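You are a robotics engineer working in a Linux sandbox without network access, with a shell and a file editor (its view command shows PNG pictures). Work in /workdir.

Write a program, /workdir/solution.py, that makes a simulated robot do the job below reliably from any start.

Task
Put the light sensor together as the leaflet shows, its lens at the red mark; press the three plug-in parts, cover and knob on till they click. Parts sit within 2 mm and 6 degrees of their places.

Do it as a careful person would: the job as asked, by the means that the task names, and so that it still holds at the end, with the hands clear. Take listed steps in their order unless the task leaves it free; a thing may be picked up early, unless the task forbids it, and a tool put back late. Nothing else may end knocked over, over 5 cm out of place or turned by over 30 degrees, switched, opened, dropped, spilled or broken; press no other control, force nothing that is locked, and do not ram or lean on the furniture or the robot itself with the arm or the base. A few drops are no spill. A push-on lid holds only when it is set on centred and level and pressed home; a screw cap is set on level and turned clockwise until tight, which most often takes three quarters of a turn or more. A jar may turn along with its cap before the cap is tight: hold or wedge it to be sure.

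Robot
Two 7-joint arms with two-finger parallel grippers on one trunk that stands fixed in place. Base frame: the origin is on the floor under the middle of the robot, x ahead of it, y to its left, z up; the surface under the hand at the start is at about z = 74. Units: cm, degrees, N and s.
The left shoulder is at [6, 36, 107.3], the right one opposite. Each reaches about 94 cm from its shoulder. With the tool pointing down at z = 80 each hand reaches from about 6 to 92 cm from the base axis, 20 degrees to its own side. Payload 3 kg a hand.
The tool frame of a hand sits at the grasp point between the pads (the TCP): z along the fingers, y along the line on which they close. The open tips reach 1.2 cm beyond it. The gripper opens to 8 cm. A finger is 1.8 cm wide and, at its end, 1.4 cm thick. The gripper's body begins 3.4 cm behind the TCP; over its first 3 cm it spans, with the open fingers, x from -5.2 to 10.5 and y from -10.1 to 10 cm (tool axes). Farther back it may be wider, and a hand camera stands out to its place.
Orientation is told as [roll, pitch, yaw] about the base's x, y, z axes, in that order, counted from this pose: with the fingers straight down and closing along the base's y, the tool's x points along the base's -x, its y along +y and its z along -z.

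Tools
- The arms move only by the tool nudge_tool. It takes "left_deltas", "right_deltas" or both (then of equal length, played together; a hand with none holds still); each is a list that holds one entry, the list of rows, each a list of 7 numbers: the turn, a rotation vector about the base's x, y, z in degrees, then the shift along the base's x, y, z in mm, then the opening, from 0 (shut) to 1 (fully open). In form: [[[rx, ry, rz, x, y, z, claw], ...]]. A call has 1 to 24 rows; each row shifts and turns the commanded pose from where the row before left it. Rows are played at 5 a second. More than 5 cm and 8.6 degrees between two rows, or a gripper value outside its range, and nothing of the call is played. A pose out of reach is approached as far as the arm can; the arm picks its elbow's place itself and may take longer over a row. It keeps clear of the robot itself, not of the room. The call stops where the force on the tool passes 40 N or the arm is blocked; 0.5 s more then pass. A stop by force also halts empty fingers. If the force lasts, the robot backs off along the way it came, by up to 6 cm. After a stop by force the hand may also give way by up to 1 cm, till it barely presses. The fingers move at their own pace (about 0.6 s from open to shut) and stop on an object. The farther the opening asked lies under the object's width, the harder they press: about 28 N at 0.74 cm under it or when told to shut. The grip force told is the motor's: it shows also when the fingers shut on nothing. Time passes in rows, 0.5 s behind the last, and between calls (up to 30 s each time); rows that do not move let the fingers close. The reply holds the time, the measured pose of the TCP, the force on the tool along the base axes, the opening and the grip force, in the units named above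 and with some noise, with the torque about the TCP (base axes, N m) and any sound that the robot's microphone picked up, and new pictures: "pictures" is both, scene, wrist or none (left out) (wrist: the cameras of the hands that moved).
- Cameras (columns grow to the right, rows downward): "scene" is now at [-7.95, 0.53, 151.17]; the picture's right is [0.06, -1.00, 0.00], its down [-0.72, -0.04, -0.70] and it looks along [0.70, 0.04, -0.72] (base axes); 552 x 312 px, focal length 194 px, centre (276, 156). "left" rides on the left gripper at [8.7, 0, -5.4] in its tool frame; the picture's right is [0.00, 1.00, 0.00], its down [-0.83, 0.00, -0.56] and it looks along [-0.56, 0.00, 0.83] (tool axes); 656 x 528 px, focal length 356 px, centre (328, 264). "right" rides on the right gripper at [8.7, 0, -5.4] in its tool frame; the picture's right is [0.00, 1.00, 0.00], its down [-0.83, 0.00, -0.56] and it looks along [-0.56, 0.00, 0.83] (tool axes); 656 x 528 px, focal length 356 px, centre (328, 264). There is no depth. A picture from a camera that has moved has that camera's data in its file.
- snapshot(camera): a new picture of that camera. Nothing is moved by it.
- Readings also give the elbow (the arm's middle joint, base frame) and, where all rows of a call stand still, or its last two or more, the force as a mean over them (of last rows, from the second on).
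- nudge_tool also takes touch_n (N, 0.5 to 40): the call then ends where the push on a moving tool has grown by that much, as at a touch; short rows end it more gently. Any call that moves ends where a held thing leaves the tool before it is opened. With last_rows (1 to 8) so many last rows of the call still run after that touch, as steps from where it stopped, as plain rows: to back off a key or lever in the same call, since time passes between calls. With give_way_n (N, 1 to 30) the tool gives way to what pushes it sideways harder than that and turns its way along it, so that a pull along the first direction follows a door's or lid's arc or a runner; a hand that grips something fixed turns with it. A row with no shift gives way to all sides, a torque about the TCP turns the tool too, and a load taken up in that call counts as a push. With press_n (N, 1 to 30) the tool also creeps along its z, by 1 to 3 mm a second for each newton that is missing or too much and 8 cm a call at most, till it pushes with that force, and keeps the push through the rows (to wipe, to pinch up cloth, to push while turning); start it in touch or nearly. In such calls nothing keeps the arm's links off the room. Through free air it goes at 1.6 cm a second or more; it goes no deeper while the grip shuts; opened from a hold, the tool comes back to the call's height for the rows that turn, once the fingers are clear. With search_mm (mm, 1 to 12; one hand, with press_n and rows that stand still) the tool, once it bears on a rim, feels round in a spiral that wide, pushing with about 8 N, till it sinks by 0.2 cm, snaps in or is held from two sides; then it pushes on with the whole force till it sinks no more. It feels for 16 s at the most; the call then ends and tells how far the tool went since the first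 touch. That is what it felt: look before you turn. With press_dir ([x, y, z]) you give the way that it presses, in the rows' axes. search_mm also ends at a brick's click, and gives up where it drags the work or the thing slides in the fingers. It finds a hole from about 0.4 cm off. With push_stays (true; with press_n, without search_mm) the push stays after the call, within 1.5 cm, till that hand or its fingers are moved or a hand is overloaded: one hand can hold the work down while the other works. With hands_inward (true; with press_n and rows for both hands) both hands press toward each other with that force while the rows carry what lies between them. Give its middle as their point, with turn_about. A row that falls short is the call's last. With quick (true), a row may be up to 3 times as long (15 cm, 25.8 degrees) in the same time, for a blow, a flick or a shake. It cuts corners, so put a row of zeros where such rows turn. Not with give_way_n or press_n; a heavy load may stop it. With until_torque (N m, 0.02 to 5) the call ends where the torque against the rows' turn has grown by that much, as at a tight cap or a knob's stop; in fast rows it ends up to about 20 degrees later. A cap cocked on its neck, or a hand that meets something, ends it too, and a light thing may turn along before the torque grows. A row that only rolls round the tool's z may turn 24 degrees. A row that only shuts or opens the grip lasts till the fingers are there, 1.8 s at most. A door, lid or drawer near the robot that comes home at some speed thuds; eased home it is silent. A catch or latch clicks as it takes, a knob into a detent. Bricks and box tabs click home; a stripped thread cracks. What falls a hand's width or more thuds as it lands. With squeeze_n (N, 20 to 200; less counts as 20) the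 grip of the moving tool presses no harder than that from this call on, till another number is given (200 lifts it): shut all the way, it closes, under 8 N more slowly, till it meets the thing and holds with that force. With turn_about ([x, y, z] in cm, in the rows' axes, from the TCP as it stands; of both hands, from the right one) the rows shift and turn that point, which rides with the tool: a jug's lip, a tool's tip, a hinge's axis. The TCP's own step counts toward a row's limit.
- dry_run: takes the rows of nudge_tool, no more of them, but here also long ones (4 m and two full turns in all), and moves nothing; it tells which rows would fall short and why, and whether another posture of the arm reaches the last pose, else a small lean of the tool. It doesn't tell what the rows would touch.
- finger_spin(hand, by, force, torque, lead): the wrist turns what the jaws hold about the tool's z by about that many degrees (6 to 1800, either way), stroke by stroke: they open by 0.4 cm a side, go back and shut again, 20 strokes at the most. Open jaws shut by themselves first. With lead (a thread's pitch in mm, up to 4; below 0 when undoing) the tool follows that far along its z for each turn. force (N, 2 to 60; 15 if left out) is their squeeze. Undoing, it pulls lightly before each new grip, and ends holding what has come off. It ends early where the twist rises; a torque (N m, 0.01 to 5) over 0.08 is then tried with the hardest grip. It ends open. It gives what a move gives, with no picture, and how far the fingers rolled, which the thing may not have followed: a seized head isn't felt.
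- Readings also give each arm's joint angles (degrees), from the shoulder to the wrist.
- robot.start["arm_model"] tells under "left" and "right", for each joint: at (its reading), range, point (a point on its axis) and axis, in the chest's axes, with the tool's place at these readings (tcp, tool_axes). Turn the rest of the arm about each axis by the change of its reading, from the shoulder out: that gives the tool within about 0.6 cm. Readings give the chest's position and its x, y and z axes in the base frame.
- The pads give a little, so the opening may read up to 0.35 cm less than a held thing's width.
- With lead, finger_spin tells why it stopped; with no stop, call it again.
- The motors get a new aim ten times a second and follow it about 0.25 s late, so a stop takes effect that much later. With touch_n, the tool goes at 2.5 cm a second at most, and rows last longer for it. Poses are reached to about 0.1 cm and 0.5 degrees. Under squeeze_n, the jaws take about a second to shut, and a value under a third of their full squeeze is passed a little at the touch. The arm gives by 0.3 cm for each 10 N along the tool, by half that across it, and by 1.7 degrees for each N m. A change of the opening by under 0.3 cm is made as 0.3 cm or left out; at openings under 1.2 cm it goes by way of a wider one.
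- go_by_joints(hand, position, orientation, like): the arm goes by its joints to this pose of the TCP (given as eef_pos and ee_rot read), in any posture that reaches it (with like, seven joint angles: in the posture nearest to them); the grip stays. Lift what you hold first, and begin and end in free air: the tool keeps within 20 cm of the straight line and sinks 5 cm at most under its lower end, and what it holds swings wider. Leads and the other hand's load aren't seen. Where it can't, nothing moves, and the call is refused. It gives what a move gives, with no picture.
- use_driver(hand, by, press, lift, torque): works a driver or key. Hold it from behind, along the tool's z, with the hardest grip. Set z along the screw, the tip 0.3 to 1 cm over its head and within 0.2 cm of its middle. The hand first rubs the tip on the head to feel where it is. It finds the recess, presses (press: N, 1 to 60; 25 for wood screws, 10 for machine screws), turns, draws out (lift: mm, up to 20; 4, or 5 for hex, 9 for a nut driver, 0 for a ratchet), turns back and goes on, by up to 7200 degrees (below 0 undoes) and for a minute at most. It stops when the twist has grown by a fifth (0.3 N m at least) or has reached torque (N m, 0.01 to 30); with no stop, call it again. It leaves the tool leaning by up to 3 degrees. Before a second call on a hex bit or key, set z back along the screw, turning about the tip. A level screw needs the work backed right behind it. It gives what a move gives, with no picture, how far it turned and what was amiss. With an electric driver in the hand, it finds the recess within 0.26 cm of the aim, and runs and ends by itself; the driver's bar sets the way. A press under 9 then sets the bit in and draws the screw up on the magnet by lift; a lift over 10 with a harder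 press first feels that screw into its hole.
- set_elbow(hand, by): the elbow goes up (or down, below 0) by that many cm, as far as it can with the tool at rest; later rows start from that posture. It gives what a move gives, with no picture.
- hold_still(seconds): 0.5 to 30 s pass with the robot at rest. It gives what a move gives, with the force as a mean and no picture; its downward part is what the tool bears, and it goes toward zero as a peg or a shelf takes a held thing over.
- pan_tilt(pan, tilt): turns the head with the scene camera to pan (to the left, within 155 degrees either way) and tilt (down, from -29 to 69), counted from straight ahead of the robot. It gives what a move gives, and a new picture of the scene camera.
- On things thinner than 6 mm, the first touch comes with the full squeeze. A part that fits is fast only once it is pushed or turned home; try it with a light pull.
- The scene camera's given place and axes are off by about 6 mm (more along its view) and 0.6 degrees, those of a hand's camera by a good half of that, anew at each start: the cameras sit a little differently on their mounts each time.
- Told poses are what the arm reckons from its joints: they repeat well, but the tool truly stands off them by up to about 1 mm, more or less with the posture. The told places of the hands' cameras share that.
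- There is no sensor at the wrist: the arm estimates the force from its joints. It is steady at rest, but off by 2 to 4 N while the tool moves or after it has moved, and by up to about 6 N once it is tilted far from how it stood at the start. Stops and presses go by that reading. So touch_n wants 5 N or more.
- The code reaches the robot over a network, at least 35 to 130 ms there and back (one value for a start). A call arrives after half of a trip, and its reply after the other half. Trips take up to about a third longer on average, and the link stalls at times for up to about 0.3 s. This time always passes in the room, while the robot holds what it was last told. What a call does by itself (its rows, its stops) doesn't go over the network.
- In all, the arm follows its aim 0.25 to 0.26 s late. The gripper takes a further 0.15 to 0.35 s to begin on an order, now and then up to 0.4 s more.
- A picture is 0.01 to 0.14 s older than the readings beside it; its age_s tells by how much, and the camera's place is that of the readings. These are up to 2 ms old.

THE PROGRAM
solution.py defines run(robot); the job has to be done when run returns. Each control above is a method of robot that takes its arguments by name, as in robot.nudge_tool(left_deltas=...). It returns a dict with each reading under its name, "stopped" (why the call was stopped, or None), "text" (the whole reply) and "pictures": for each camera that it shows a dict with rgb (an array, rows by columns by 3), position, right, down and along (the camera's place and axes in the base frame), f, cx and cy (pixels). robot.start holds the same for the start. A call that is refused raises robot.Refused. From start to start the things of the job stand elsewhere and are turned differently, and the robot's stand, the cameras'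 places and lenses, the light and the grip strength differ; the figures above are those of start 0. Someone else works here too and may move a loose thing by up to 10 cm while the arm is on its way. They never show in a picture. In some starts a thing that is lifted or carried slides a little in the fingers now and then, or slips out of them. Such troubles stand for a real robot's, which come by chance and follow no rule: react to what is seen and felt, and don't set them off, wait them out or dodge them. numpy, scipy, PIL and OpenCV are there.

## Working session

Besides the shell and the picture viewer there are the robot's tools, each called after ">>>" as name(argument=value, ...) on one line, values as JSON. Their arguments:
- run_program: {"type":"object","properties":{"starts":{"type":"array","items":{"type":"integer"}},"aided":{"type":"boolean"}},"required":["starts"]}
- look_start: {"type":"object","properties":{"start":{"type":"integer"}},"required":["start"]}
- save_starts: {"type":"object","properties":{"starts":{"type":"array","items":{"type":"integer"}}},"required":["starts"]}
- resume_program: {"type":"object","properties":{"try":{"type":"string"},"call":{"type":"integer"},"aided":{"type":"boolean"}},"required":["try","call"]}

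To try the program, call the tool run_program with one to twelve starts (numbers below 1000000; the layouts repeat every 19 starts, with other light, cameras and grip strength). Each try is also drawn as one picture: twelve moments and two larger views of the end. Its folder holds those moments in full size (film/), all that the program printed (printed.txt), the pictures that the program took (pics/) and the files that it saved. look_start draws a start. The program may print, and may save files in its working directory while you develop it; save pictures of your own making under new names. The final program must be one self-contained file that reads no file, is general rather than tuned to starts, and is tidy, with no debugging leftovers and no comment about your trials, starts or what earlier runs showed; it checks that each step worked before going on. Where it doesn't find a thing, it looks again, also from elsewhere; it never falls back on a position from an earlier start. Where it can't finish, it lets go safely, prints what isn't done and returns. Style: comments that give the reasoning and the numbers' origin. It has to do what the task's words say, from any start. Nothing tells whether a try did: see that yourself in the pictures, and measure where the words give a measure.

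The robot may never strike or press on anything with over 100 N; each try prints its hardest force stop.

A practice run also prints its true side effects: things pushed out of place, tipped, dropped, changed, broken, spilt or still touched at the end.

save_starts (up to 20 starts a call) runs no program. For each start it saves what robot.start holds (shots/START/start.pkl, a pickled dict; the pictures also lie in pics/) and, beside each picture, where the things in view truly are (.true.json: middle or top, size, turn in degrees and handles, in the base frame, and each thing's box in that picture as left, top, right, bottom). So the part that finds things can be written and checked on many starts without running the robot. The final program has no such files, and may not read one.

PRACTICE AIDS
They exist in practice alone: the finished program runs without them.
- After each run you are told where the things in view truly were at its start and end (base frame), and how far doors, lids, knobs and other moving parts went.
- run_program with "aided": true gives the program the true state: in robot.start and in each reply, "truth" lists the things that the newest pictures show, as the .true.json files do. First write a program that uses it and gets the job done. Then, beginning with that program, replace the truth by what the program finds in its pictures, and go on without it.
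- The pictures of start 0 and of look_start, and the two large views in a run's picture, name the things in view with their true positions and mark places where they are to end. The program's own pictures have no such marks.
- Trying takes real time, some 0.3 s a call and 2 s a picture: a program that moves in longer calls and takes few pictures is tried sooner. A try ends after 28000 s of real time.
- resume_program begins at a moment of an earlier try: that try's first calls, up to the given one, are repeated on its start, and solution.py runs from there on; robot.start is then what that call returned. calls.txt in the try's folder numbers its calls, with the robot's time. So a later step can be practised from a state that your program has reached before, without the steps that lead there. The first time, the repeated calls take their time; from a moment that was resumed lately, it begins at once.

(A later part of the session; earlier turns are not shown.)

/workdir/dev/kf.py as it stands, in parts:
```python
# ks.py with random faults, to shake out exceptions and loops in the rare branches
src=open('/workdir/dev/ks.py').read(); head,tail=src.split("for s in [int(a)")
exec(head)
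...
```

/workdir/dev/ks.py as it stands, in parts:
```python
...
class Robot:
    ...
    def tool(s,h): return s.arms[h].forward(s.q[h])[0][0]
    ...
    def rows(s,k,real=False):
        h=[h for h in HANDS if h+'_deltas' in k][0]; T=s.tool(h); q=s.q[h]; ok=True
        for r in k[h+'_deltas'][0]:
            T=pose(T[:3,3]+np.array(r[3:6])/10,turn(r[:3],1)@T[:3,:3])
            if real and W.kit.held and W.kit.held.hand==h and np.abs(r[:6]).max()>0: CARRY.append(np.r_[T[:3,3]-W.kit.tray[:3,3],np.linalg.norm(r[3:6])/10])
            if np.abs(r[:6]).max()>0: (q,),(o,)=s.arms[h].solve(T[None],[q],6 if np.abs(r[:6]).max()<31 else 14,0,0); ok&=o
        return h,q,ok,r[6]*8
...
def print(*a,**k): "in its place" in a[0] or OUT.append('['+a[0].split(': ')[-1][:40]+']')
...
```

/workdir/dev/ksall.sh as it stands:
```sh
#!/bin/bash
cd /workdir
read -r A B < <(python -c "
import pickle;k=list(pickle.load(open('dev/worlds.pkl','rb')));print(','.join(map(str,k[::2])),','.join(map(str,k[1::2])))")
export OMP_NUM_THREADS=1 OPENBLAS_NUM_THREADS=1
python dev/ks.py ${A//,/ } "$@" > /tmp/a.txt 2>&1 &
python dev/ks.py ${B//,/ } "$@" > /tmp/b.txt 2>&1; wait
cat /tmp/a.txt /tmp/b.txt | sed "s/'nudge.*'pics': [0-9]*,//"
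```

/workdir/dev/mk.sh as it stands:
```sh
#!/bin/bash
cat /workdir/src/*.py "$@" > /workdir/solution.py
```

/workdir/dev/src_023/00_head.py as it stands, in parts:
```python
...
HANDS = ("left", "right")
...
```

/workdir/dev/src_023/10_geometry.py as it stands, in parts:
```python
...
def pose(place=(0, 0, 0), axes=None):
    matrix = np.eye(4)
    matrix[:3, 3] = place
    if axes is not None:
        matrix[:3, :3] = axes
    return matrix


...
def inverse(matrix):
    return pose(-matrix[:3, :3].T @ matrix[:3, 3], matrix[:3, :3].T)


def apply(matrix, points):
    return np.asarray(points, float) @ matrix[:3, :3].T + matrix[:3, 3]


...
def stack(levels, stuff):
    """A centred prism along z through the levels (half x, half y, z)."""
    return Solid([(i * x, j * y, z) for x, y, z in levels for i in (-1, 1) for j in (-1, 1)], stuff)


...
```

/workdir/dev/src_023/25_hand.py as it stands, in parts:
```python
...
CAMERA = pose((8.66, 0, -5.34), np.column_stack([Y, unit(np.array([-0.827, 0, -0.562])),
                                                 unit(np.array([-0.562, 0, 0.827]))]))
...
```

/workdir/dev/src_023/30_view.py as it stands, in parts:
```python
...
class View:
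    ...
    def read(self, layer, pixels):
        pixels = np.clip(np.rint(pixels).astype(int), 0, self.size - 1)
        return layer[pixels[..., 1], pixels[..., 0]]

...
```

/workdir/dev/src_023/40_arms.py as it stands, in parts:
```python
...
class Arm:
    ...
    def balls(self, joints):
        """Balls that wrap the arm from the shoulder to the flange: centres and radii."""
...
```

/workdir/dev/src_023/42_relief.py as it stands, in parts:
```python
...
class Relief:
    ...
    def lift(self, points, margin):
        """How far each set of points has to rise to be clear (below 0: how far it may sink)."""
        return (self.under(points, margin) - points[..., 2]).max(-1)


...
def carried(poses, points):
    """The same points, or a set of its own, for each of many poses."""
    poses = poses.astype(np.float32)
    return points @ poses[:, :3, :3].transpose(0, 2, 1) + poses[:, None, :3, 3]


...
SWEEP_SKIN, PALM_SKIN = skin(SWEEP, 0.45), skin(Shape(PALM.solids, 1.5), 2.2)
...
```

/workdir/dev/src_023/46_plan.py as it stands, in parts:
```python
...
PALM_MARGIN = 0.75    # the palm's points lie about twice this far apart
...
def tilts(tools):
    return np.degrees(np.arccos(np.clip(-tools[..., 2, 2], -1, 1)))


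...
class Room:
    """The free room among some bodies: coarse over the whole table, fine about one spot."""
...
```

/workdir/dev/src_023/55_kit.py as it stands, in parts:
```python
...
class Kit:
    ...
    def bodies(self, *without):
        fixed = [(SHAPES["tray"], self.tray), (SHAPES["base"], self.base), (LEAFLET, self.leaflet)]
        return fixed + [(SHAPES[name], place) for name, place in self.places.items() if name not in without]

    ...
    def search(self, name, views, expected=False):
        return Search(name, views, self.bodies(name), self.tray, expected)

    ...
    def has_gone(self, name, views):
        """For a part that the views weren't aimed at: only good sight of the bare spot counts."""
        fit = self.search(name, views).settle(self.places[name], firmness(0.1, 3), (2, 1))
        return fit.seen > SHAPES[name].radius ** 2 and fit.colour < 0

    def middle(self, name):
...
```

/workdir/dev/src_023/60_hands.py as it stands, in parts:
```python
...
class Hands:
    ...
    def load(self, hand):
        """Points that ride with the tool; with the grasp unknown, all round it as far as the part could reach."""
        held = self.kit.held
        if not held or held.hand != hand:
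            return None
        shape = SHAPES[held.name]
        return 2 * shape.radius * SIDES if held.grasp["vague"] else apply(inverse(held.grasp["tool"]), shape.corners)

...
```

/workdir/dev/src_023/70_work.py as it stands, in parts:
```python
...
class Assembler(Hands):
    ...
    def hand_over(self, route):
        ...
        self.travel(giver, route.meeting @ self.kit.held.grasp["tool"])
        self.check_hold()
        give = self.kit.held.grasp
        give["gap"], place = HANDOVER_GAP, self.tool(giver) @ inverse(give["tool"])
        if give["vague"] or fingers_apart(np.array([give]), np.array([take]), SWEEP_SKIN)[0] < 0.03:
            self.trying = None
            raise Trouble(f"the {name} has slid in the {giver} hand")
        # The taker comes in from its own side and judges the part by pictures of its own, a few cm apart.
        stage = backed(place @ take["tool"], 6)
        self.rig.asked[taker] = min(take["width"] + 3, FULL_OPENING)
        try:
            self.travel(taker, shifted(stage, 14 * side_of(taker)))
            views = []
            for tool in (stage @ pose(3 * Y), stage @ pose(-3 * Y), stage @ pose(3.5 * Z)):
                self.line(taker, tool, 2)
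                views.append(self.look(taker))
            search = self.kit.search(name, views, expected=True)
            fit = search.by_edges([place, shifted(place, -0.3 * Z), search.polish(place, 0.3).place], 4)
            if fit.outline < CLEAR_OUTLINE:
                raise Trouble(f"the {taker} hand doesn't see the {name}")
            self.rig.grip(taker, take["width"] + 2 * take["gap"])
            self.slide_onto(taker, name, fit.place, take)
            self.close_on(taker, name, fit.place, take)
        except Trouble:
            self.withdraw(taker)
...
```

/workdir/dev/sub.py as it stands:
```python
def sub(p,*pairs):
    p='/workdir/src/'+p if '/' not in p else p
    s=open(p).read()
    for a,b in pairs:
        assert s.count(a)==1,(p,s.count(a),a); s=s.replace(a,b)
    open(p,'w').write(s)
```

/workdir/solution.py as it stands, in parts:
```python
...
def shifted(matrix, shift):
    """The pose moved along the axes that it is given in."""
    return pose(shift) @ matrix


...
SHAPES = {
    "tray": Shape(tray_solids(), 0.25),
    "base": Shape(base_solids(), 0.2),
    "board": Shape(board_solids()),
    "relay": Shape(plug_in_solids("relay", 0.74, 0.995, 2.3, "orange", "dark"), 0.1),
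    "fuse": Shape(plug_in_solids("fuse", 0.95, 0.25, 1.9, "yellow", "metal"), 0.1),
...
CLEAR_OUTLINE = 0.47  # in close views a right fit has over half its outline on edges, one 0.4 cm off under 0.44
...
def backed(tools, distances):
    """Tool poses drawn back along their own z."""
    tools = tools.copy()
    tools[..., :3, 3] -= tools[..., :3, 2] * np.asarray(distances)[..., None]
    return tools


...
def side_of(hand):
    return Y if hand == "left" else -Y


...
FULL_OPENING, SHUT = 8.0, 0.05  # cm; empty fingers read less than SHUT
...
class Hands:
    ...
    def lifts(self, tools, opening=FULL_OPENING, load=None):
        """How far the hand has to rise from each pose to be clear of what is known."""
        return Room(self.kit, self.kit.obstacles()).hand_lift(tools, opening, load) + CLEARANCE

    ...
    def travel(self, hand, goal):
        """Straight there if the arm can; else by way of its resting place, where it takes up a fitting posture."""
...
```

```bash
cd /workdir && cat src/25_hand.py | head -34; python - <<'E'
s=open('/workdir/dev/ks.py').read()
s=s.replace("""        h=[h for h in HANDS if h+'_deltas' in k][0]; T=s.tool(h); q=s.q[h]; ok=True
""","""        h=[h for h in HANDS if h+'_deltas' in k][0]; T=s.tool(h); q=s.q[h]; ok=True; TT=[]; QQ=[]
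""").replace("""ok&=o
""","""ok&=o; TT.append(T); QQ.append(q)
        if real and len(TT)>1:
            import inspect; fr=[f.function for f in inspect.stack(0) if f.function in ('hand_over','withdraw','travel','slide_onto','let_go','park','pick','insert','press_home','put_down','survey','close_ups')]
            room=Room(W.kit,W.kit.bodies()); palm=-room.coarse.lift(carried(np.array(TT),PALM_SKIN),PALM_MARGIN).max()
            c,rad=s.arms[h].balls(np.array(QQ)); ring=np.array([[0,0,-1]]+[[np.sin(a)*np.cos(b),np.sin(a)*np.sin(b),-np.cos(a)] for a in (.4,.8) for b in np.arange(0,6.2,.8)])
            arm=-room.coarse.lift((c[:,:,None]+rad[:,None,None]*ring).reshape(1,-1,3).astype(np.float32),0.5).max()
            if (palm<0.7 and 'hand_over' in fr) or palm<0 or arm<0.5: OUT.append(f"<{'/'.join(fr[:2])} p{palm:.1f} a{arm:.1f}>")
""")
open('/workdir/dev/ks.py','w').write(s)
E
python - <<'E'
exec(open('/workdir/dev/lib.py').read())
import json
st,T,B,L,pl=pickle.load(open('/workdir/dev/worlds.pkl','rb'))[37]
for n in ('1035_right','1044_right','1047_right','1051_left','1053_left','1055_left'):
    m=json.load(open(f'/workdir/runs/024_start113/pics/{n}.json')); cam=pose(m['position'],np.array([m['right'],m['down'],m['along']]).T); tool=cam@inverse(CAMERA)
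    p=apply(tool,PALM_SKIN); print(n,tool[:3,3],'tilt',tilts(tool).round(),'Y',tool[:3,1],'lowest palm point',p[p[:,2].argmin()])
E
nohup dev/ksall.sh > /tmp/ks1.txt 2>&1 &
```

```text
# The hand in its tool's axes, from the task's figures and from pictures of it.
DOWN = np.diag([-1.0, 1.0, -1.0])  # the tool's axes at roll, pitch, yaw = 0
CAMERA = pose((8.66, 0, -5.34), np.column_stack([Y, unit(np.array([-0.827, 0, -0.562])),
                                                 unit(np.array([-0.562, 0, 0.827]))]))
TIP, PAD_BACK, PAD_HALF = 1.2, -0.61, 0.88  # where a pad ends and begins along z; half its width


def finger_solids():
    """One finger, with y counted outward from its pad's face."""
    def piece(levels, stuff):
        return Solid([(s * half, y, z) for z, half, *faces in levels for s in SIGNS for y in faces], stuff)
    return [piece([(TIP, 0.6, 0, 1.4), (0.97, PAD_HALF, 0, 1.45), (PAD_BACK, PAD_HALF, 0, 1.45)], "dark"),
            piece([(PAD_BACK, 0.93, 0.8, 1.55), (-1.7, 1.0, 1.4, 2.25), (-3.4, 1.05, 1.4, 2.6)], "grey")]


FINGER = Shape(finger_solids(), 0.2)
PALM = Shape([box(2.1, 10.3, (-12, -3.4), "grey"), box((-5.25, -2), 1.8, (-9, -4.5), "dark"),
              box((-7.5, 0), 7.5, (-16, -10.5), "grey"), rod(Z, (0, 0, 0), [(4.5, -20), (4.5, -10)], "grey", 12),
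              box((2, 7), 0.6, (-10, -6.5), "dark"), box((7, 10.5), 1.4, (-8, -4.3), "dark")], 3)
# The lines on a finger that its own camera sees sharply, each from one end to the other.
FINGER_LINES = np.array([[(0.93, 0.15, -0.576), (0.93, 0.85, -0.576)], [(0.93, 0.94, -0.576), (0.893, 0.956, 0.97)],
                         [(0.893, 0.15, 0.97), (0.893, 1.45, 0.97)], [(0.93, 1.433, -0.576), (0.893, 1.449, 0.97)],
                         [(-0.85, 0.1, -0.576), (-0.85, 0.82, -0.576)], [(0.93, 0.82, -0.576), (-0.85, 0.82, -0.576)]])


def finger_poses(opening):
    return [pose(Y * opening / 2), pose(-Y * opening / 2, turn(Z, 180))]


def told_tool(reading, hand):
    axes = Rotation.from_euler("xyz", reading[hand + "_ee_rot"], degrees=True).as_matrix()
    return pose(reading[hand + "_eef_pos"], axes @ DOWN)
1035_right [48.058 -1.778 87.066] tilt 90.0 Y [-0.002  0.002  1.   ] lowest palm point [45.981 -5.201 76.769]
1044_right [48.059 -1.758 87.056] tilt 90.0 Y [-0.002  0.002  1.   ] lowest palm point [45.98  -5.181 76.759]
1047_right [47.413 -1.784 86.286] tilt 90.0 Y [ 0.87   0.004 -0.493] lowest palm point [ 50.328 -12.316  76.12 ]
1051_left [50.224  9.071 85.173] tilt 90.0 Y [ 0.869  0.009 -0.495] lowest palm point [46.205 13.358 75.366]
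1053_left [45.036  8.976 88.195] tilt 90.0 Y [ 0.869  0.001 -0.495] lowest palm point [41.055 13.294 78.386]
1055_left [47.638  5.575 86.783] tilt 90.0 Y [ 0.869  0.001 -0.495] lowest palm point [43.656  9.895 76.976]
```

```bash
sleep 570; cat /tmp/a.txt /tmp/b.txt | wc -l
```

```text
21
```

```bash
for i in $(seq 56); do [ -s /tmp/ks1.txt ] && grep -q "loaded rows" /tmp/ks1.txt && break; sleep 10; done; grep -o "^[0-9]* [A-Z]*\|<[^>]*>" /tmp/ks1.txt | tr '\n' ' '
```

```text
19 OK <slide_onto/pick p-0.5 a6.2> 21 OK <put_down p-0.1 a8.5> 23 OK <put_down p-0.4 a8.5> 25 OK 27 OK <hand_over p-0.4 a5.2> <hand_over p0.2 a5.8> 29 OK 31 OK <put_down p-0.5 a6.6> <put_down p-1.2 a5.8> <let_go/put_down p-0.6 a6.5> 33 OK <put_down p-2.4 a3.4> <put_down p-4.3 a1.4> <let_go/put_down p-3.9 a0.4> <hand_over p-0.1 a4.4> 35 OK <put_down p-0.4 a8.5> 37 OK 20 OK 22 OK 24 OK 26 OK <put_down p-0.1 a8.5> 28 OK 30 OK <put_down p-0.3 a8.0> 32 OK <slide_onto/pick p-0.2 a5.6> 34 OK <put_down p-2.4 a3.4> <let_go/put_down p-1.9 a3.8> <put_down p-2.4 a3.4> <let_go/put_down p-1.9 a3.8> <hand_over p0.7 a7.3> <hand_over p-2.3 a4.1> <hand_over p-1.0 a5.0> 36 OK <hand_over p-0.6 a6.2> <hand_over p0.2 a6.8> 
```

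```bash
cd /workdir && python - <<'E'
exec(open('/workdir/dev/sub.py').read())
sub('70_work.py',('''        stage = backed(place @ take["tool"], 6)
        self.rig.asked[taker] = min(take["width"] + 3, FULL_OPENING)
        try:
            self.travel(taker, shifted(stage, 14 * side_of(taker)))
            views = []
            for tool in (stage @ pose(3 * Y), stage @ pose(-3 * Y), stage @ pose(3.5 * Z)):
''','''        stage = backed(place @ take["tool"], 6)
        stations = np.array([shifted(stage, 14 * side_of(taker)), *(stage @ pose(s) for s in (3 * Y, -3 * Y, 3.5 * Z))])
        stations[:, 2, 3] += self.lifts(stations).clip(0)
        self.rig.asked[taker] = min(take["width"] + 3, FULL_OPENING)
        try:
            self.travel(taker, stations[0])
            views = []
            for tool in stations[1:]:
'''))
sub('55_kit.py',('''        return fit.seen > SHAPES[name].radius ** 2 and fit.colour < 0
''','''        return fit.seen > SHAPES[name].radius ** 2 and fit.colour < 0 and fit.outline < CLEAR_OUTLINE
'''))
E
dev/mk.sh; awk 'length>120{print FNR": "length}' solution.py
grep -h -A1 " gone " runs/01[6-9]_*/log.txt runs/021_*/log.txt 2>/dev/null | grep " gone " | awk '{print $3,$(NF)}' | tr '\n' ';'; echo
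python - <<'E'
import glob,re
ok=bad=0
for f in sorted(glob.glob('/workdir/runs/01[6-9]_*/log.txt')+glob.glob('/workdir/runs/02[16]_*/log.txt')):
    for l in open(f):
        m=re.search(r'refit (\w+) panel True .*?\] t(\d+) \(err .*?\] t(\d+)\)',l)
        if m and abs(int(m[3])-90)>15:
            if abs(int(m[2])-int(m[3]))>30: bad+=1; print(f.split('/')[-2],l.strip()[:130])
            else: ok+=1
print(ok,bad)
E
sed -i "s/if (palm<0.7 and 'hand_over' in fr) or palm<0 or arm<0.5:/if 'put_down' not in fr and ((palm<0.7 and 'hand_over' in fr) or palm<0 or arm<0.5):/" dev/ks.py; nohup dev/ksall.sh > /tmp/ks2.txt 2>&1 &
```

```text
fuse -2.1/-1.06/0.77;lens -0.8/-0.10/0.82;lens -15.2/-0.47/0.19;socket -5.4/-0.70/0.84;socket -8.6/-0.43/0.13;socket -32.4/-0.98/0.13;knob -7.9/-0.98/0.13;knob -6.0/-4.53/0.16;socket -2.1/-0.19/0.69;plug -11.6/-1.01/0.18;socket -4.2/-0.38/0.63;knob -3.6/-1.00/0.06;plug -5.4/-0.98/0.11;plug -0.9/-0.09/0.17;lens -0.1/-0.01/0.65;knob -0.4/-0.14/0.78;knob -0.4/-0.10/0.66;knob -1.2/-0.55/0.62;socket -5.3/-0.69/0.80;socket -9.0/-0.41/0.16;socket -7.7/-0.32/0.28;knob -0.3/-0.23/0.82;knob -8.5/-0.81/0.17;fuse -0.8/-0.38/0.79;
019_start58 1014 refit socket panel True [68.86 -6.68 77.37] t179 (err [ 0.26 -0.78 -0.03] t8) edges 0.46/0.67 FLIP [  0.06   0.61 179.5 ]
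026_start113 553 refit socket panel True [78.84 19.77 74.92] t39 (err [ 0.24  0.07 -0.08] t141) 0.28/0.57/1.00 0.26/0.51/0.87 FLIP
026_start113 570 refit socket panel True [78.83 19.77 74.93] t40 (err [ 0.23  0.07 -0.07] t141) 0.22/0.61/1.00 0.27/0.45/0.91
140 3
```

```bash
for i in $(seq 57); do grep -q "loaded rows" /tmp/ks2.txt && break; sleep 10; done; grep -o "^[0-9]* [A-Z]*\|<[^>]*>\|\[[^]]*\]" /tmp/ks2.txt | tr '\n' ' '
```

```text
19 OK <slide_onto/pick p-0.5 a6.2> 21 OK 23 OK 25 OK 27 OK 29 OK 31 OK 33 OK 35 OK 37 OK 20 OK 22 OK 24 OK 26 OK 28 OK 30 OK [the right arm can't reach there] [the right arm can't reach there] 32 OK <slide_onto/pick p-0.2 a5.6> 34 OK <hand_over p0.7 a7.3> 36 OK 
```

```bash
cd /workdir && dev/mk.sh && wc -l solution.py && diff <(cat dev/final_023.py) solution.py; ls; python -c "import ast;ast.parse(open('solution.py').read())"
```

```text
2416 solution.py
1755c1755
<         return fit.seen > SHAPES[name].radius ** 2 and fit.colour < 0
---
>         return fit.seen > SHAPES[name].radius ** 2 and fit.colour < 0 and fit.outline < CLEAR_OUTLINE
2162a2163,2164
>         stations = np.array([shifted(stage, 14 * side_of(taker)), *(stage @ pose(s) for s in (3 * Y, -3 * Y, 3.5 * Z))])
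>         stations[:, 2, 3] += self.lifts(stations).clip(0)
2165c2167
<             self.travel(taker, shifted(stage, 14 * side_of(taker)))
---
>             self.travel(taker, stations[0])
2167c2169
<             for tool in (stage @ pose(3 * Y), stage @ pose(-3 * Y), stage @ pose(3.5 * Z)):
---
>             for tool in stations[1:]:
dev
pics
runs
shots
solution.py
src
start0
tab.py
v
```

>>> run_program(starts=[114,115,116,117,118,119,120,121,122,123])

```text
start 114: the program ran to its end; ended at 1037 s after 677 calls; force stops 0; side effects: none; picture: runs/027_start114/film.png
truly, at the start (base frame, cm): lens panel middle [79.0, -3.2, 75.2], turned 179.0 degrees; socket panel middle [69.6, 17.8, 75.7], turned -12.0 degrees; circuit board middle [73.5, 11.5, 77.7], turned -90.0 degrees; relay middle [76.1, 3.7, 75.5], turned 68.0 degrees; blade fuse middle [79.1, -8.7, 75.1], turned -117.0 degrees; terminal plug middle [73.9, -14.5, 75.3], turned -165.0 degrees; sensor cover middle [64.5, -16.0, 76.1], turned -88.0 degrees; trimmer knob middle [80.9, -13.6, 74.6], turned 179.0 degrees; yellow cloth middle [61.6, -47.9, 75.7], its own corners [[71.7, -45.4, 74.8], [69.6, -53.4, 74.1], [56.4, -51.5, 74.1], [56.7, -37.9, 74.1]], 29% lying open; sensor base middle [69.0, -1.0, 76.7], turned -90.0 degrees; sensor kit board middle [69.0, -1.0, 75.1], turned -90.0 degrees; grey t-shirt middle [65.7, 46.7, 78.4], its own corners (two of the hem, then the upper outer ends) [[66.6, 37.3, 74.4], [63.8, 47.8, 74.2], [78.6, 38.7, 75.2], [59.7, 39.8, 74.1]], the middle of its top edge [68.9, 57.8, 74.4], 12% lying open; sensor leaflet middle [94.2, -0.1, 87.3], turned -87.0 degrees
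truly, at the end (base frame, cm): socket panel middle [69.1, -6.6, 76.8], turned -90.0 degrees; circuit board middle [69.1, -0.9, 77.7], turned -90.0 degrees; relay middle [69.1, 1.5, 77.0], turned 90.0 degrees; blade fuse middle [69.1, -2.5, 76.8], turned -90.0 degrees; terminal plug middle [69.1, -4.2, 76.9], turned -90.0 degrees; sensor cover middle [69.1, -0.9, 77.6], turned -90.0 degrees; trimmer knob middle [69.1, -0.9, 79.7], turned -143.0 degrees; grey t-shirt middle [65.7, 46.7, 78.4], its own corners (two of the hem, then the upper outer ends) [[66.6, 37.3, 74.4], [63.8, 47.8, 74.2], [78.6, 38.7, 75.2], [59.7, 39.8, 74.1]], the middle of its top edge [68.9, 57.8, 74.4], 12% lying open; yellow cloth middle [61.6, -47.9, 75.7], its own corners [[71.7, -45.4, 74.8], [69.6, -53.4, 74.1], [56.4, -51.5, 74.1], [56.7, -37.9, 74.1]], 29% lying open; folded grey t-shirt middle [50.3, 73.1, 76.9], turned -89.0 degrees; folded grey t-shirt middle [50.9, 73.8, 75.0], turned -91.0 degrees
board: in its place
relay: in its place, with a click
fuse: in its place, with a click
plug: in its place, with a click
lens panel: in its place
socket panel: in its place
cover: in its place, with a click
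knob: in its place, with a click

start 115: the program ran to its end; ended at 987 s after 615 calls; force stops 0; side effects: none; picture: runs/027_start115/film.png
truly, at the start (base frame, cm): lens panel middle [66.5, 16.0, 75.2], turned 148.0 degrees; socket panel middle [77.6, 8.8, 75.7], turned 161.0 degrees; circuit board middle [73.5, 11.5, 77.7], turned -90.0 degrees; relay middle [68.0, 7.2, 75.5], turned 0.0 degrees; blade fuse middle [76.7, -20.7, 75.1], turned -38.0 degrees; terminal plug middle [63.9, 9.5, 75.3], turned -25.0 degrees; sensor cover middle [78.1, -3.4, 76.1], turned -96.0 degrees; trimmer knob middle [69.8, -9.5, 75.4], turned -12.0 degrees; grey t-shirt middle [65.7, 46.7, 78.4], its own corners (two of the hem, then the upper outer ends) [[66.6, 37.3, 74.4], [63.8, 47.7, 74.2], [78.6, 38.6, 75.2], [59.8, 39.8, 74.1]], the middle of its top edge [69.0, 57.7, 74.4], 12% lying open; sensor base middle [69.0, -1.0, 76.7], turned -90.0 degrees; sensor kit board middle [69.0, -1.0, 75.1], turned -90.0 degrees; yellow cloth middle [61.6, -48.0, 75.7], its own corners [[71.7, -45.4, 74.8], [69.6, -53.5, 74.1], [56.4, -51.5, 74.1], [56.7, -37.9, 74.1]], 29% lying open
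truly, at the end (base frame, cm): lens panel middle [69.1, 4.3, 76.8], turned -90.0 degrees; socket panel middle [69.1, -6.6, 76.8], turned -90.0 degrees; circuit board middle [69.1, -1.0, 77.7], turned -90.0 degrees; relay middle [69.1, 1.5, 77.0], turned 90.0 degrees; blade fuse middle [69.1, -2.5, 76.8], turned -90.0 degrees; terminal plug middle [69.1, -4.3, 76.9], turned -90.0 degrees; sensor cover middle [69.1, -1.0, 77.6], turned -90.0 degrees; trimmer knob middle [69.1, -1.0, 79.7], turned -27.0 degrees; grey t-shirt middle [65.7, 46.7, 78.4], its own corners (two of the hem, then the upper outer ends) [[66.6, 37.3, 74.4], [63.8, 47.7, 74.2], [78.6, 38.6, 75.2], [59.8, 39.8, 74.1]], the middle of its top edge [69.0, 57.7, 74.4], 12% lying open; yellow cloth middle [61.6, -48.0, 75.7], its own corners [[71.7, -45.4, 74.8], [69.6, -53.5, 74.1], [56.4, -51.5, 74.1], [56.7, -37.9, 74.1]], 29% lying open; folded grey t-shirt middle [50.4, 73.1, 76.9], turned -89.0 degrees; folded grey t-shirt middle [50.9, 73.7, 75.0], turned -91.0 degrees
board: in its place
relay: in its place, with a click
fuse: in its place, with a click
plug: in its place, with a click
lens panel: in its place
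socket panel: in its place
cover: in its place, with a click
knob: in its place, with a click

start 116: the program ran to its end; ended at 1228 s after 768 calls; force stops 0; side effects: none; picture: runs/027_start116/film.png
truly, at the start (base frame, cm): lens panel middle [63.5, 10.9, 75.2], turned -175.0 degrees; socket panel middle [59.9, 18.1, 75.7], turned 104.0 degrees; circuit board middle [74.5, 18.5, 76.9], turned -88.0 degrees; relay middle [74.3, 6.5, 75.5], turned -165.0 degrees; blade fuse middle [65.4, -10.5, 75.1], turned -102.0 degrees; terminal plug middle [69.1, -14.6, 75.3], turned -120.0 degrees; sensor cover middle [59.5, -16.0, 76.1], turned -88.0 degrees; trimmer knob middle [74.4, -14.4, 75.4], turned -57.0 degrees; sensor base middle [64.0, -1.0, 76.7], turned -90.0 degrees; sensor kit board middle [64.0, -1.0, 75.1], turned -90.0 degrees; yellow cloth middle [56.6, -47.9, 75.7], its own corners [[66.7, -45.4, 74.8], [64.6, -53.4, 74.1], [51.4, -51.5, 74.1], [51.7, -37.9, 74.1]], 29% lying open; sensor leaflet middle [89.8, -0.5, 87.3], turned -94.0 degrees; grey t-shirt middle [60.7, 46.7, 78.4], its own corners (two of the hem, then the upper outer ends) [[61.6, 37.3, 74.4], [58.8, 47.8, 74.2], [73.6, 38.7, 75.2], [54.7, 39.8, 74.1]], the middle of its top edge [63.9, 57.8, 74.4], 12% lying open
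truly, at the end (base frame, cm): socket panel middle [64.1, -6.6, 76.8], turned -90.0 degrees; circuit board middle [64.1, -1.0, 77.7], turned -90.0 degrees; sensor cover middle [64.0, -1.0, 77.6], turned -90.0 degrees; grey t-shirt middle [60.7, 46.7, 78.4], its own corners (two of the hem, then the upper outer ends) [[61.6, 37.3, 74.4], [58.8, 47.8, 74.2], [73.6, 38.7, 75.2], [54.7, 39.8, 74.1]], the middle of its top edge [63.9, 57.8, 74.4], 12% lying open; yellow cloth middle [56.6, -47.9, 75.7], its own corners [[66.7, -45.4, 74.8], [64.6, -53.4, 74.1], [51.4, -51.5, 74.1], [51.7, -37.9, 74.1]], 29% lying open; folded grey t-shirt middle [45.3, 73.1, 76.9], turned -89.0 degrees; folded grey t-shirt middle [45.9, 73.8, 75.0], turned -91.0 degrees
board: in its place
relay: in its place, with a click
fuse: in its place, with a click
plug: in its place, with a click
lens panel: in its place
socket panel: in its place
cover: in its place, with a click
knob: in its place, with a click

start 117: the program ran to its end; ended at 1118 s after 688 calls; force stops 0; side effects: none; picture: runs/027_start117/film.png
truly, at the start (base frame, cm): lens panel middle [60.4, 24.9, 75.2], turned 141.0 degrees; socket panel middle [77.1, 9.4, 74.8], turned 136.0 degrees; circuit board middle [70.7, 23.1, 77.6], turned -143.0 degrees; relay middle [59.8, 20.7, 75.5], turned -1.0 degrees; blade fuse middle [77.1, 11.5, 74.3], turned 22.0 degrees; terminal plug middle [68.3, 0.9, 75.3], turned 169.0 degrees; sensor cover middle [59.5, -6.0, 76.1], turned -88.0 degrees; trimmer knob middle [69.4, 12.9, 75.4], turned 46.0 degrees; sensor base middle [64.0, 9.0, 76.7], turned -90.0 degrees; sensor kit board middle [64.0, 9.0, 75.1], turned -90.0 degrees; grey t-shirt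 middle [60.7, 56.7, 78.4], its own corners (two of the hem, then the upper outer ends) [[61.5, 47.3, 74.4], [58.8, 57.8, 74.2], [73.6, 48.7, 75.2], [54.7, 49.8, 74.1]], the middle of its top edge [63.9, 67.8, 74.4], 12% lying open; yellow cloth middle [56.6, -37.9, 75.7], its own corners [[66.7, -35.4, 74.8], [64.6, -43.4, 74.1], [51.4, -41.5, 74.1], [51.7, -27.9, 74.1]], 29% lying open; sensor leaflet middle [91.1, 10.5, 87.3], turned -90.0 degrees
truly, at the end (base frame, cm): socket panel middle [64.1, 3.3, 76.8], turned -90.0 degrees; sensor cover middle [64.1, 9.0, 77.6], turned -90.0 degrees; trimmer knob middle [64.1, 9.0, 79.7], turned -33.0 degrees; grey t-shirt middle [60.7, 56.7, 78.4], its own corners (two of the hem, then the upper outer ends) [[61.5, 47.3, 74.4], [58.8, 57.8, 74.2], [73.6, 48.7, 75.2], [54.7, 49.8, 74.1]], the middle of its top edge [63.9, 67.8, 74.4], 12% lying open; yellow cloth middle [56.6, -37.9, 75.7], its own corners [[66.7, -35.4, 74.8], [64.6, -43.4, 74.1], [51.4, -41.5, 74.1], [51.7, -27.9, 74.1]], 29% lying open; folded grey t-shirt middle [45.3, 83.1, 76.9], turned -89.0 degrees; folded grey t-shirt middle [45.9, 83.8, 75.0], turned -91.0 degrees
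board: in its place
relay: in its place, with a click
fuse: in its place, with a click
plug: in its place, with a click
lens panel: in its place
socket panel: in its place
cover: in its place, with a click
knob: in its place, with a click

start 118: the program ran to its end; ended at 1197 s after 729 calls; force stops 0; side effects: none; picture: runs/027_start118/film.png
truly, at the start (base frame, cm): lens panel middle [68.7, 15.5, 75.7], turned 90.0 degrees; socket panel middle [62.0, 17.1, 75.6], turned 99.0 degrees; circuit board middle [74.6, 20.3, 76.9], turned 90.0 degrees; relay middle [74.5, -10.7, 75.5], turned -133.0 degrees; blade fuse middle [67.1, -9.0, 75.1], turned -100.0 degrees; terminal plug middle [73.0, 2.0, 75.3], turned 157.0 degrees; sensor cover middle [59.1, -22.4, 76.1], turned -125.0 degrees; trimmer knob middle [70.3, -12.6, 75.4], turned 139.0 degrees; sensor base middle [64.0, -1.0, 76.7], turned -90.0 degrees; sensor kit board middle [64.0, -1.0, 75.1], turned -90.0 degrees; yellow cloth middle [56.6, -48.0, 75.7], its own corners [[66.7, -45.4, 74.8], [64.6, -53.5, 74.1], [51.4, -51.5, 74.1], [51.7, -37.9, 74.1]], 29% lying open; grey t-shirt middle [60.7, 46.7, 78.4], its own corners (two of the hem, then the upper outer ends) [[61.6, 37.3, 74.4], [58.8, 47.7, 74.2], [73.6, 38.6, 75.2], [54.8, 39.8, 74.1]], the middle of its top edge [64.0, 57.7, 74.4], 12% lying open
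truly, at the end (base frame, cm): lens panel middle [64.1, 4.3, 76.8], turned -90.0 degrees; socket panel middle [64.1, -6.6, 76.8], turned -90.0 degrees; circuit board middle [64.1, -0.9, 77.7], turned -90.0 degrees; relay middle [64.1, 1.5, 77.0], turned 90.0 degrees; blade fuse middle [64.1, -2.5, 76.8], turned -90.0 degrees; terminal plug middle [64.1, -4.2, 76.9], turned -90.0 degrees; sensor cover middle [64.1, -1.0, 77.6], turned -90.0 degrees; trimmer knob middle [64.1, -0.9, 79.7], turned 154.0 degrees; grey t-shirt middle [60.7, 46.7, 78.4], its own corners (two of the hem, then the upper outer ends) [[61.6, 37.3, 74.4], [58.8, 47.7, 74.2], [73.6, 38.6, 75.2], [54.8, 39.8, 74.1]], the middle of its top edge [64.0, 57.7, 74.4], 12% lying open; yellow cloth middle [56.6, -48.0, 75.7], its own corners [[66.7, -45.4, 74.8], [64.6, -53.5, 74.1], [51.4, -51.5, 74.1], [51.7, -37.9, 74.1]], 29% lying open; folded grey t-shirt middle [45.4, 73.1, 76.9], turned -89.0 degrees; folded grey t-shirt middle [45.9, 73.7, 75.0], turned -91.0 degrees
board: in its place
relay: in its place, with a click
fuse: in its place, with a click
plug: in its place, with a click
lens panel: in its place
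socket panel: in its place
cover: in its place, with a click
knob: in its place, with a click

start 119: the program ran to its end; ended at 1101 s after 680 calls; force stops 0; side effects: none; picture: runs/027_start119/film.png
truly, at the start (base frame, cm): lens panel middle [73.5, 14.9, 76.5], turned -90.0 degrees; socket panel middle [65.0, 13.8, 76.5], turned -90.0 degrees; circuit board middle [75.4, 10.7, 77.5], turned -175.0 degrees; relay middle [82.0, -10.1, 75.1], turned 91.0 degrees; blade fuse middle [81.7, -16.1, 74.3], turned -149.0 degrees; terminal plug middle [76.8, -17.4, 75.3], turned -47.0 degrees; sensor cover middle [66.7, -27.2, 76.1], turned -111.0 degrees; trimmer knob middle [75.2, -5.1, 75.4], turned 171.0 degrees; sensor base middle [69.0, -6.0, 76.7], turned -90.0 degrees; sensor kit board middle [69.0, -6.0, 75.1], turned -90.0 degrees; grey t-shirt middle [65.7, 41.7, 78.4], its own corners (two of the hem, then the upper outer ends) [[66.6, 32.3, 74.4], [63.8, 42.8, 74.2], [78.6, 33.7, 75.2], [59.7, 34.8, 74.1]], the middle of its top edge [68.9, 52.8, 74.4], 12% lying open; yellow cloth middle [61.6, -52.9, 75.7], its own corners [[71.7, -50.4, 74.8], [69.7, -58.4, 74.1], [56.4, -56.5, 74.1], [56.7, -42.9, 74.1]], 29% lying open
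truly, at the end (base frame, cm): socket panel middle [69.1, -11.7, 76.8], turned -90.0 degrees; sensor cover middle [69.1, -6.0, 77.6], turned -90.0 degrees; grey t-shirt middle [65.7, 41.7, 78.4], its own corners (two of the hem, then the upper outer ends) [[66.6, 32.3, 74.4], [63.8, 42.8, 74.2], [78.6, 33.7, 75.2], [59.7, 34.8, 74.1]], the middle of its top edge [68.9, 52.8, 74.4], 12% lying open; yellow cloth middle [61.6, -52.9, 75.7], its own corners [[71.7, -50.4, 74.8], [69.7, -58.4, 74.1], [56.4, -56.5, 74.1], [56.7, -42.9, 74.1]], 29% lying open; folded grey t-shirt middle [50.3, 68.1, 76.9], turned -89.0 degrees; folded grey t-shirt middle [50.9, 68.8, 75.0], turned -91.0 degrees
board: in its place
relay: in its place, with a click
fuse: in its place, with a click
plug: in its place, with a click
lens panel: in its place
socket panel: in its place
cover: in its place, with a click
knob: in its place, with a click

start 120: the program ran to its end; ended at 1193 s after 691 calls; force stops 0; side effects: none; picture: runs/027_start120/film.png
truly, at the start (base frame, cm): lens panel middle [73.9, 16.1, 75.2], turned 176.0 degrees; socket panel middle [73.1, 1.3, 75.7], turned -74.0 degrees; circuit board middle [62.9, 11.7, 76.9], turned -55.0 degrees; relay middle [73.3, -16.9, 75.5], turned 155.0 degrees; blade fuse middle [76.3, -21.1, 74.3], turned -14.0 degrees; terminal plug middle [71.5, -7.2, 75.3], turned 159.0 degrees; sensor cover middle [61.4, -14.3, 76.1], turned -89.0 degrees; trimmer knob middle [76.5, 10.9, 74.8], turned -95.0 degrees; grey t-shirt middle [60.7, 46.7, 78.4], its own corners (two of the hem, then the upper outer ends) [[61.6, 37.3, 74.4], [58.8, 47.8, 74.2], [73.6, 38.7, 75.2], [54.7, 39.8, 74.1]], the middle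 of its top edge [63.9, 57.8, 74.4], 12% lying open; sensor base middle [64.0, -1.0, 76.7], turned -90.0 degrees; sensor kit board middle [64.0, -1.0, 75.1], turned -90.0 degrees; sensor leaflet middle [89.3, 2.1, 87.3], turned -89.0 degrees; yellow cloth middle [56.6, -47.9, 75.7], its own corners [[66.7, -45.4, 74.8], [64.6, -53.4, 74.1], [51.4, -51.5, 74.1], [51.7, -37.9, 74.1]], 29% lying open
truly, at the end (base frame, cm): socket panel middle [64.1, -6.7, 76.8], turned -90.0 degrees; sensor cover middle [64.1, -1.0, 77.6], turned -90.0 degrees; trimmer knob middle [64.0, -1.1, 79.7], turned -31.0 degrees; grey t-shirt middle [60.7, 46.7, 78.4], its own corners (two of the hem, then the upper outer ends) [[61.6, 37.3, 74.4], [58.8, 47.8, 74.2], [73.6, 38.7, 75.2], [54.7, 39.8, 74.1]], the middle of its top edge [63.9, 57.8, 74.4], 12% lying open; yellow cloth middle [56.6, -47.9, 75.7], its own corners [[66.7, -45.4, 74.8], [64.6, -53.4, 74.1], [51.4, -51.5, 74.1], [51.7, -37.9, 74.1]], 29% lying open; folded grey t-shirt middle [45.3, 73.1, 76.9], turned -89.0 degrees; folded grey t-shirt middle [45.9, 73.8, 75.0], turned -91.0 degrees
board: in its place
relay: in its place, with a click
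fuse: in its place, with a click
plug: in its place, with a click
lens panel: in its place
socket panel: the left hand fell short of its aim
socket panel: in its place
cover: in its place, with a click
knob: in its place, with a click

start 121: the program ran to its end; ended at 1030 s after 634 calls; force stops 0; side effects: none; picture: runs/027_start121/film.png
truly, at the start (base frame, cm): lens panel middle [65.2, 30.2, 76.5], turned 116.0 degrees; socket panel middle [60.6, 24.9, 75.7], turned -147.0 degrees; circuit board middle [68.5, 21.5, 77.7], turned -90.0 degrees; relay middle [74.4, -7.7, 75.5], turned -171.0 degrees; blade fuse middle [76.1, 12.6, 74.3], turned 26.0 degrees; terminal plug middle [71.5, 9.1, 75.3], turned -42.0 degrees; sensor cover middle [59.7, -8.9, 76.1], turned -130.0 degrees; trimmer knob middle [58.8, 0.1, 75.4], turned 143.0 degrees; yellow cloth middle [56.6, -38.0, 75.7], its own corners [[66.7, -35.4, 74.8], [64.6, -43.5, 74.1], [51.4, -41.5, 74.1], [51.7, -27.9, 74.1]], 29% lying open; grey t-shirt middle [60.7, 56.7, 78.4], its own corners (two of the hem, then the upper outer ends) [[61.6, 47.3, 74.4], [58.8, 57.7, 74.2], [73.6, 48.6, 75.2], [54.8, 49.8, 74.1]], the middle of its top edge [64.0, 67.7, 74.4], 12% lying open; sensor base middle [64.0, 9.0, 76.7], turned -90.0 degrees; sensor kit board middle [64.0, 9.0, 75.1], turned -90.0 degrees; sensor leaflet middle [89.1, 2.3, 87.3], turned -90.0 degrees
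truly, at the end (base frame, cm): sensor cover middle [64.1, 9.0, 77.6], turned -90.0 degrees; trimmer knob middle [64.1, 9.0, 79.7], turned -176.0 degrees; grey t-shirt middle [60.7, 56.7, 78.4], its own corners (two of the hem, then the upper outer ends) [[61.6, 47.3, 74.4], [58.8, 57.7, 74.2], [73.6, 48.6, 75.2], [54.8, 49.8, 74.1]], the middle of its top edge [64.0, 67.7, 74.4], 12% lying open; yellow cloth middle [56.6, -38.0, 75.7], its own corners [[66.7, -35.4, 74.8], [64.6, -43.5, 74.1], [51.4, -41.5, 74.1], [51.7, -27.9, 74.1]], 29% lying open; folded grey t-shirt middle [45.4, 83.1, 76.9], turned -89.0 degrees; folded grey t-shirt middle [45.9, 83.7, 75.0], turned -91.0 degrees
board: in its place
relay: in its place, with a click
fuse: in its place, with a click
plug: in its place, with a click
lens panel: in its place
socket panel: in its place
cover: in its place, with a click
knob: in its place, with a click

start 122: the program ran to its end; ended at 1041 s after 633 calls; force stops 0; side effects: none; picture: runs/027_start122/film.png
truly, at the start (base frame, cm): lens panel middle [74.1, 14.8, 75.2], turned 172.0 degrees; socket panel middle [59.5, 14.9, 75.7], turned -103.0 degrees; circuit board middle [73.9, 5.5, 77.1], turned -72.0 degrees; relay middle [76.3, -5.0, 75.0], turned -81.0 degrees; blade fuse middle [71.1, -16.3, 75.1], turned 38.0 degrees; terminal plug middle [67.2, -19.7, 75.3], turned -46.0 degrees; sensor cover middle [60.8, -19.7, 76.1], turned 78.0 degrees; trimmer knob middle [71.2, -7.1, 75.4], turned -117.0 degrees; grey t-shirt middle [60.7, 46.7, 78.4], its own corners (two of the hem, then the upper outer ends) [[61.6, 37.3, 74.4], [58.8, 47.8, 74.2], [73.6, 38.7, 75.2], [54.7, 39.8, 74.1]], the middle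 of its top edge [63.9, 57.8, 74.4], 12% lying open; yellow cloth middle [56.6, -47.9, 75.7], its own corners [[66.7, -45.4, 74.8], [64.6, -53.4, 74.1], [51.4, -51.5, 74.1], [51.7, -37.9, 74.1]], 29% lying open; sensor base middle [64.0, -1.0, 76.7], turned -90.0 degrees; sensor kit board middle [64.0, -1.0, 75.1], turned -90.0 degrees
truly, at the end (base frame, cm): lens panel middle [64.1, 4.4, 76.8], turned -90.0 degrees; socket panel middle [64.1, -6.6, 76.8], turned -90.0 degrees; circuit board middle [64.1, -1.0, 77.7], turned -90.0 degrees; relay middle [64.1, 1.5, 77.0], turned 90.0 degrees; blade fuse middle [64.1, -2.5, 76.8], turned -90.0 degrees; terminal plug middle [64.1, -4.3, 76.9], turned -90.0 degrees; sensor cover middle [64.1, -0.9, 77.6], turned 90.0 degrees; trimmer knob middle [64.1, -1.0, 79.7], turned -89.0 degrees; grey t-shirt middle [60.7, 46.7, 78.4], its own corners (two of the hem, then the upper outer ends) [[61.6, 37.3, 74.4], [58.8, 47.8, 74.2], [73.6, 38.7, 75.2], [54.7, 39.8, 74.1]], the middle of its top edge [63.9, 57.8, 74.4], 12% lying open; yellow cloth middle [56.6, -47.9, 75.7], its own corners [[66.7, -45.4, 74.8], [64.6, -53.4, 74.1], [51.4, -51.5, 74.1], [51.7, -37.9, 74.1]], 29% lying open; folded grey t-shirt middle [45.3, 73.1, 76.9], turned -89.0 degrees; folded grey t-shirt middle [45.9, 73.8, 75.0], turned -91.0 degrees
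board: in its place
relay: in its place, with a click
fuse: in its place, with a click
plug: in its place, with a click
lens panel: in its place
socket panel: in its place
cover: in its place, with a click
knob: in its place, with a click

start 123: the program ran to its end; ended at 1135 s after 701 calls; force stops 0; side effects: none; picture: runs/027_start123/film.png
truly, at the start (base frame, cm): lens panel middle [79.1, -0.3, 75.2], turned -178.0 degrees; socket panel middle [63.0, 22.2, 75.7], turned 160.0 degrees; circuit board middle [75.5, 16.4, 76.9], turned 177.0 degrees; relay middle [75.6, 8.5, 75.5], turned -136.0 degrees; blade fuse middle [79.7, 11.3, 75.1], turned -3.0 degrees; terminal plug middle [69.4, -14.9, 75.3], turned 115.0 degrees; sensor cover middle [65.0, -7.3, 76.1], turned 171.0 degrees; trimmer knob middle [73.9, 4.9, 75.4], turned -87.0 degrees; grey t-shirt middle [65.7, 51.7, 78.4], its own corners (two of the hem, then the upper outer ends) [[66.6, 42.3, 74.4], [63.8, 52.7, 74.2], [78.6, 43.6, 75.2], [59.8, 44.8, 74.1]], the middle of its top edge [69.0, 62.7, 74.4], 12% lying open; yellow cloth middle [61.6, -43.0, 75.7], its own corners [[71.7, -40.4, 74.8], [69.6, -48.5, 74.1], [56.4, -46.5, 74.1], [56.7, -32.9, 74.1]], 29% lying open; sensor base middle [69.0, 4.0, 76.7], turned -90.0 degrees; sensor kit board middle [69.0, 4.0, 75.1], turned -90.0 degrees; sensor leaflet middle [94.2, 9.9, 87.3], turned -92.0 degrees
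truly, at the end (base frame, cm): socket panel middle [69.0, -1.7, 76.8], turned -90.0 degrees; sensor cover middle [69.1, 4.0, 77.6], turned 90.0 degrees; trimmer knob middle [69.1, 3.9, 79.7], turned 147.0 degrees; grey t-shirt middle [65.7, 51.7, 78.4], its own corners (two of the hem, then the upper outer ends) [[66.6, 42.3, 74.4], [63.8, 52.7, 74.2], [78.6, 43.6, 75.2], [59.8, 44.8, 74.1]], the middle of its top edge [69.0, 62.7, 74.4], 12% lying open; yellow cloth middle [61.6, -43.0, 75.7], its own corners [[71.7, -40.4, 74.8], [69.6, -48.5, 74.1], [56.4, -46.5, 74.1], [56.7, -32.9, 74.1]], 29% lying open; folded grey t-shirt middle [50.4, 78.1, 76.9], turned -89.0 degrees; folded grey t-shirt middle [50.9, 78.7, 75.0], turned -91.0 degrees
board: in its place
relay: in its place, with a click
fuse: in its place, with a click
plug: in its place, with a click
lens panel: stopped in row 18 (left hand): the held thing left the tool; the commanded pose is now the measured one
lens panel: the lens panel isn't where it was thought to be
lens panel: in its place
socket panel: in its place
cover: in its place, with a click
knob: in its place, with a click
```

```bash
cd /workdir && cat dev/both.py && python dev/both.py 027 && cp solution.py dev/final_027.py && cp -r src dev/src_027
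```

```text
import sys,subprocess,cv2,numpy as np
ims=[]
for m in ('first','last'):
    subprocess.run(['python','/workdir/dev/ends.py',sys.argv[1],m]); ims.append(cv2.imread('/workdir/dev/o.png'))
h=max(i.shape[0] for i in ims); ims=[cv2.copyMakeBorder(i,0,h-i.shape[0],0,0,0) for i in ims]
cv2.imwrite('/workdir/dev/o.png',cv2.resize(np.hstack(ims),None,fx=.6,fy=.6,interpolation=cv2.INTER_AREA))
```

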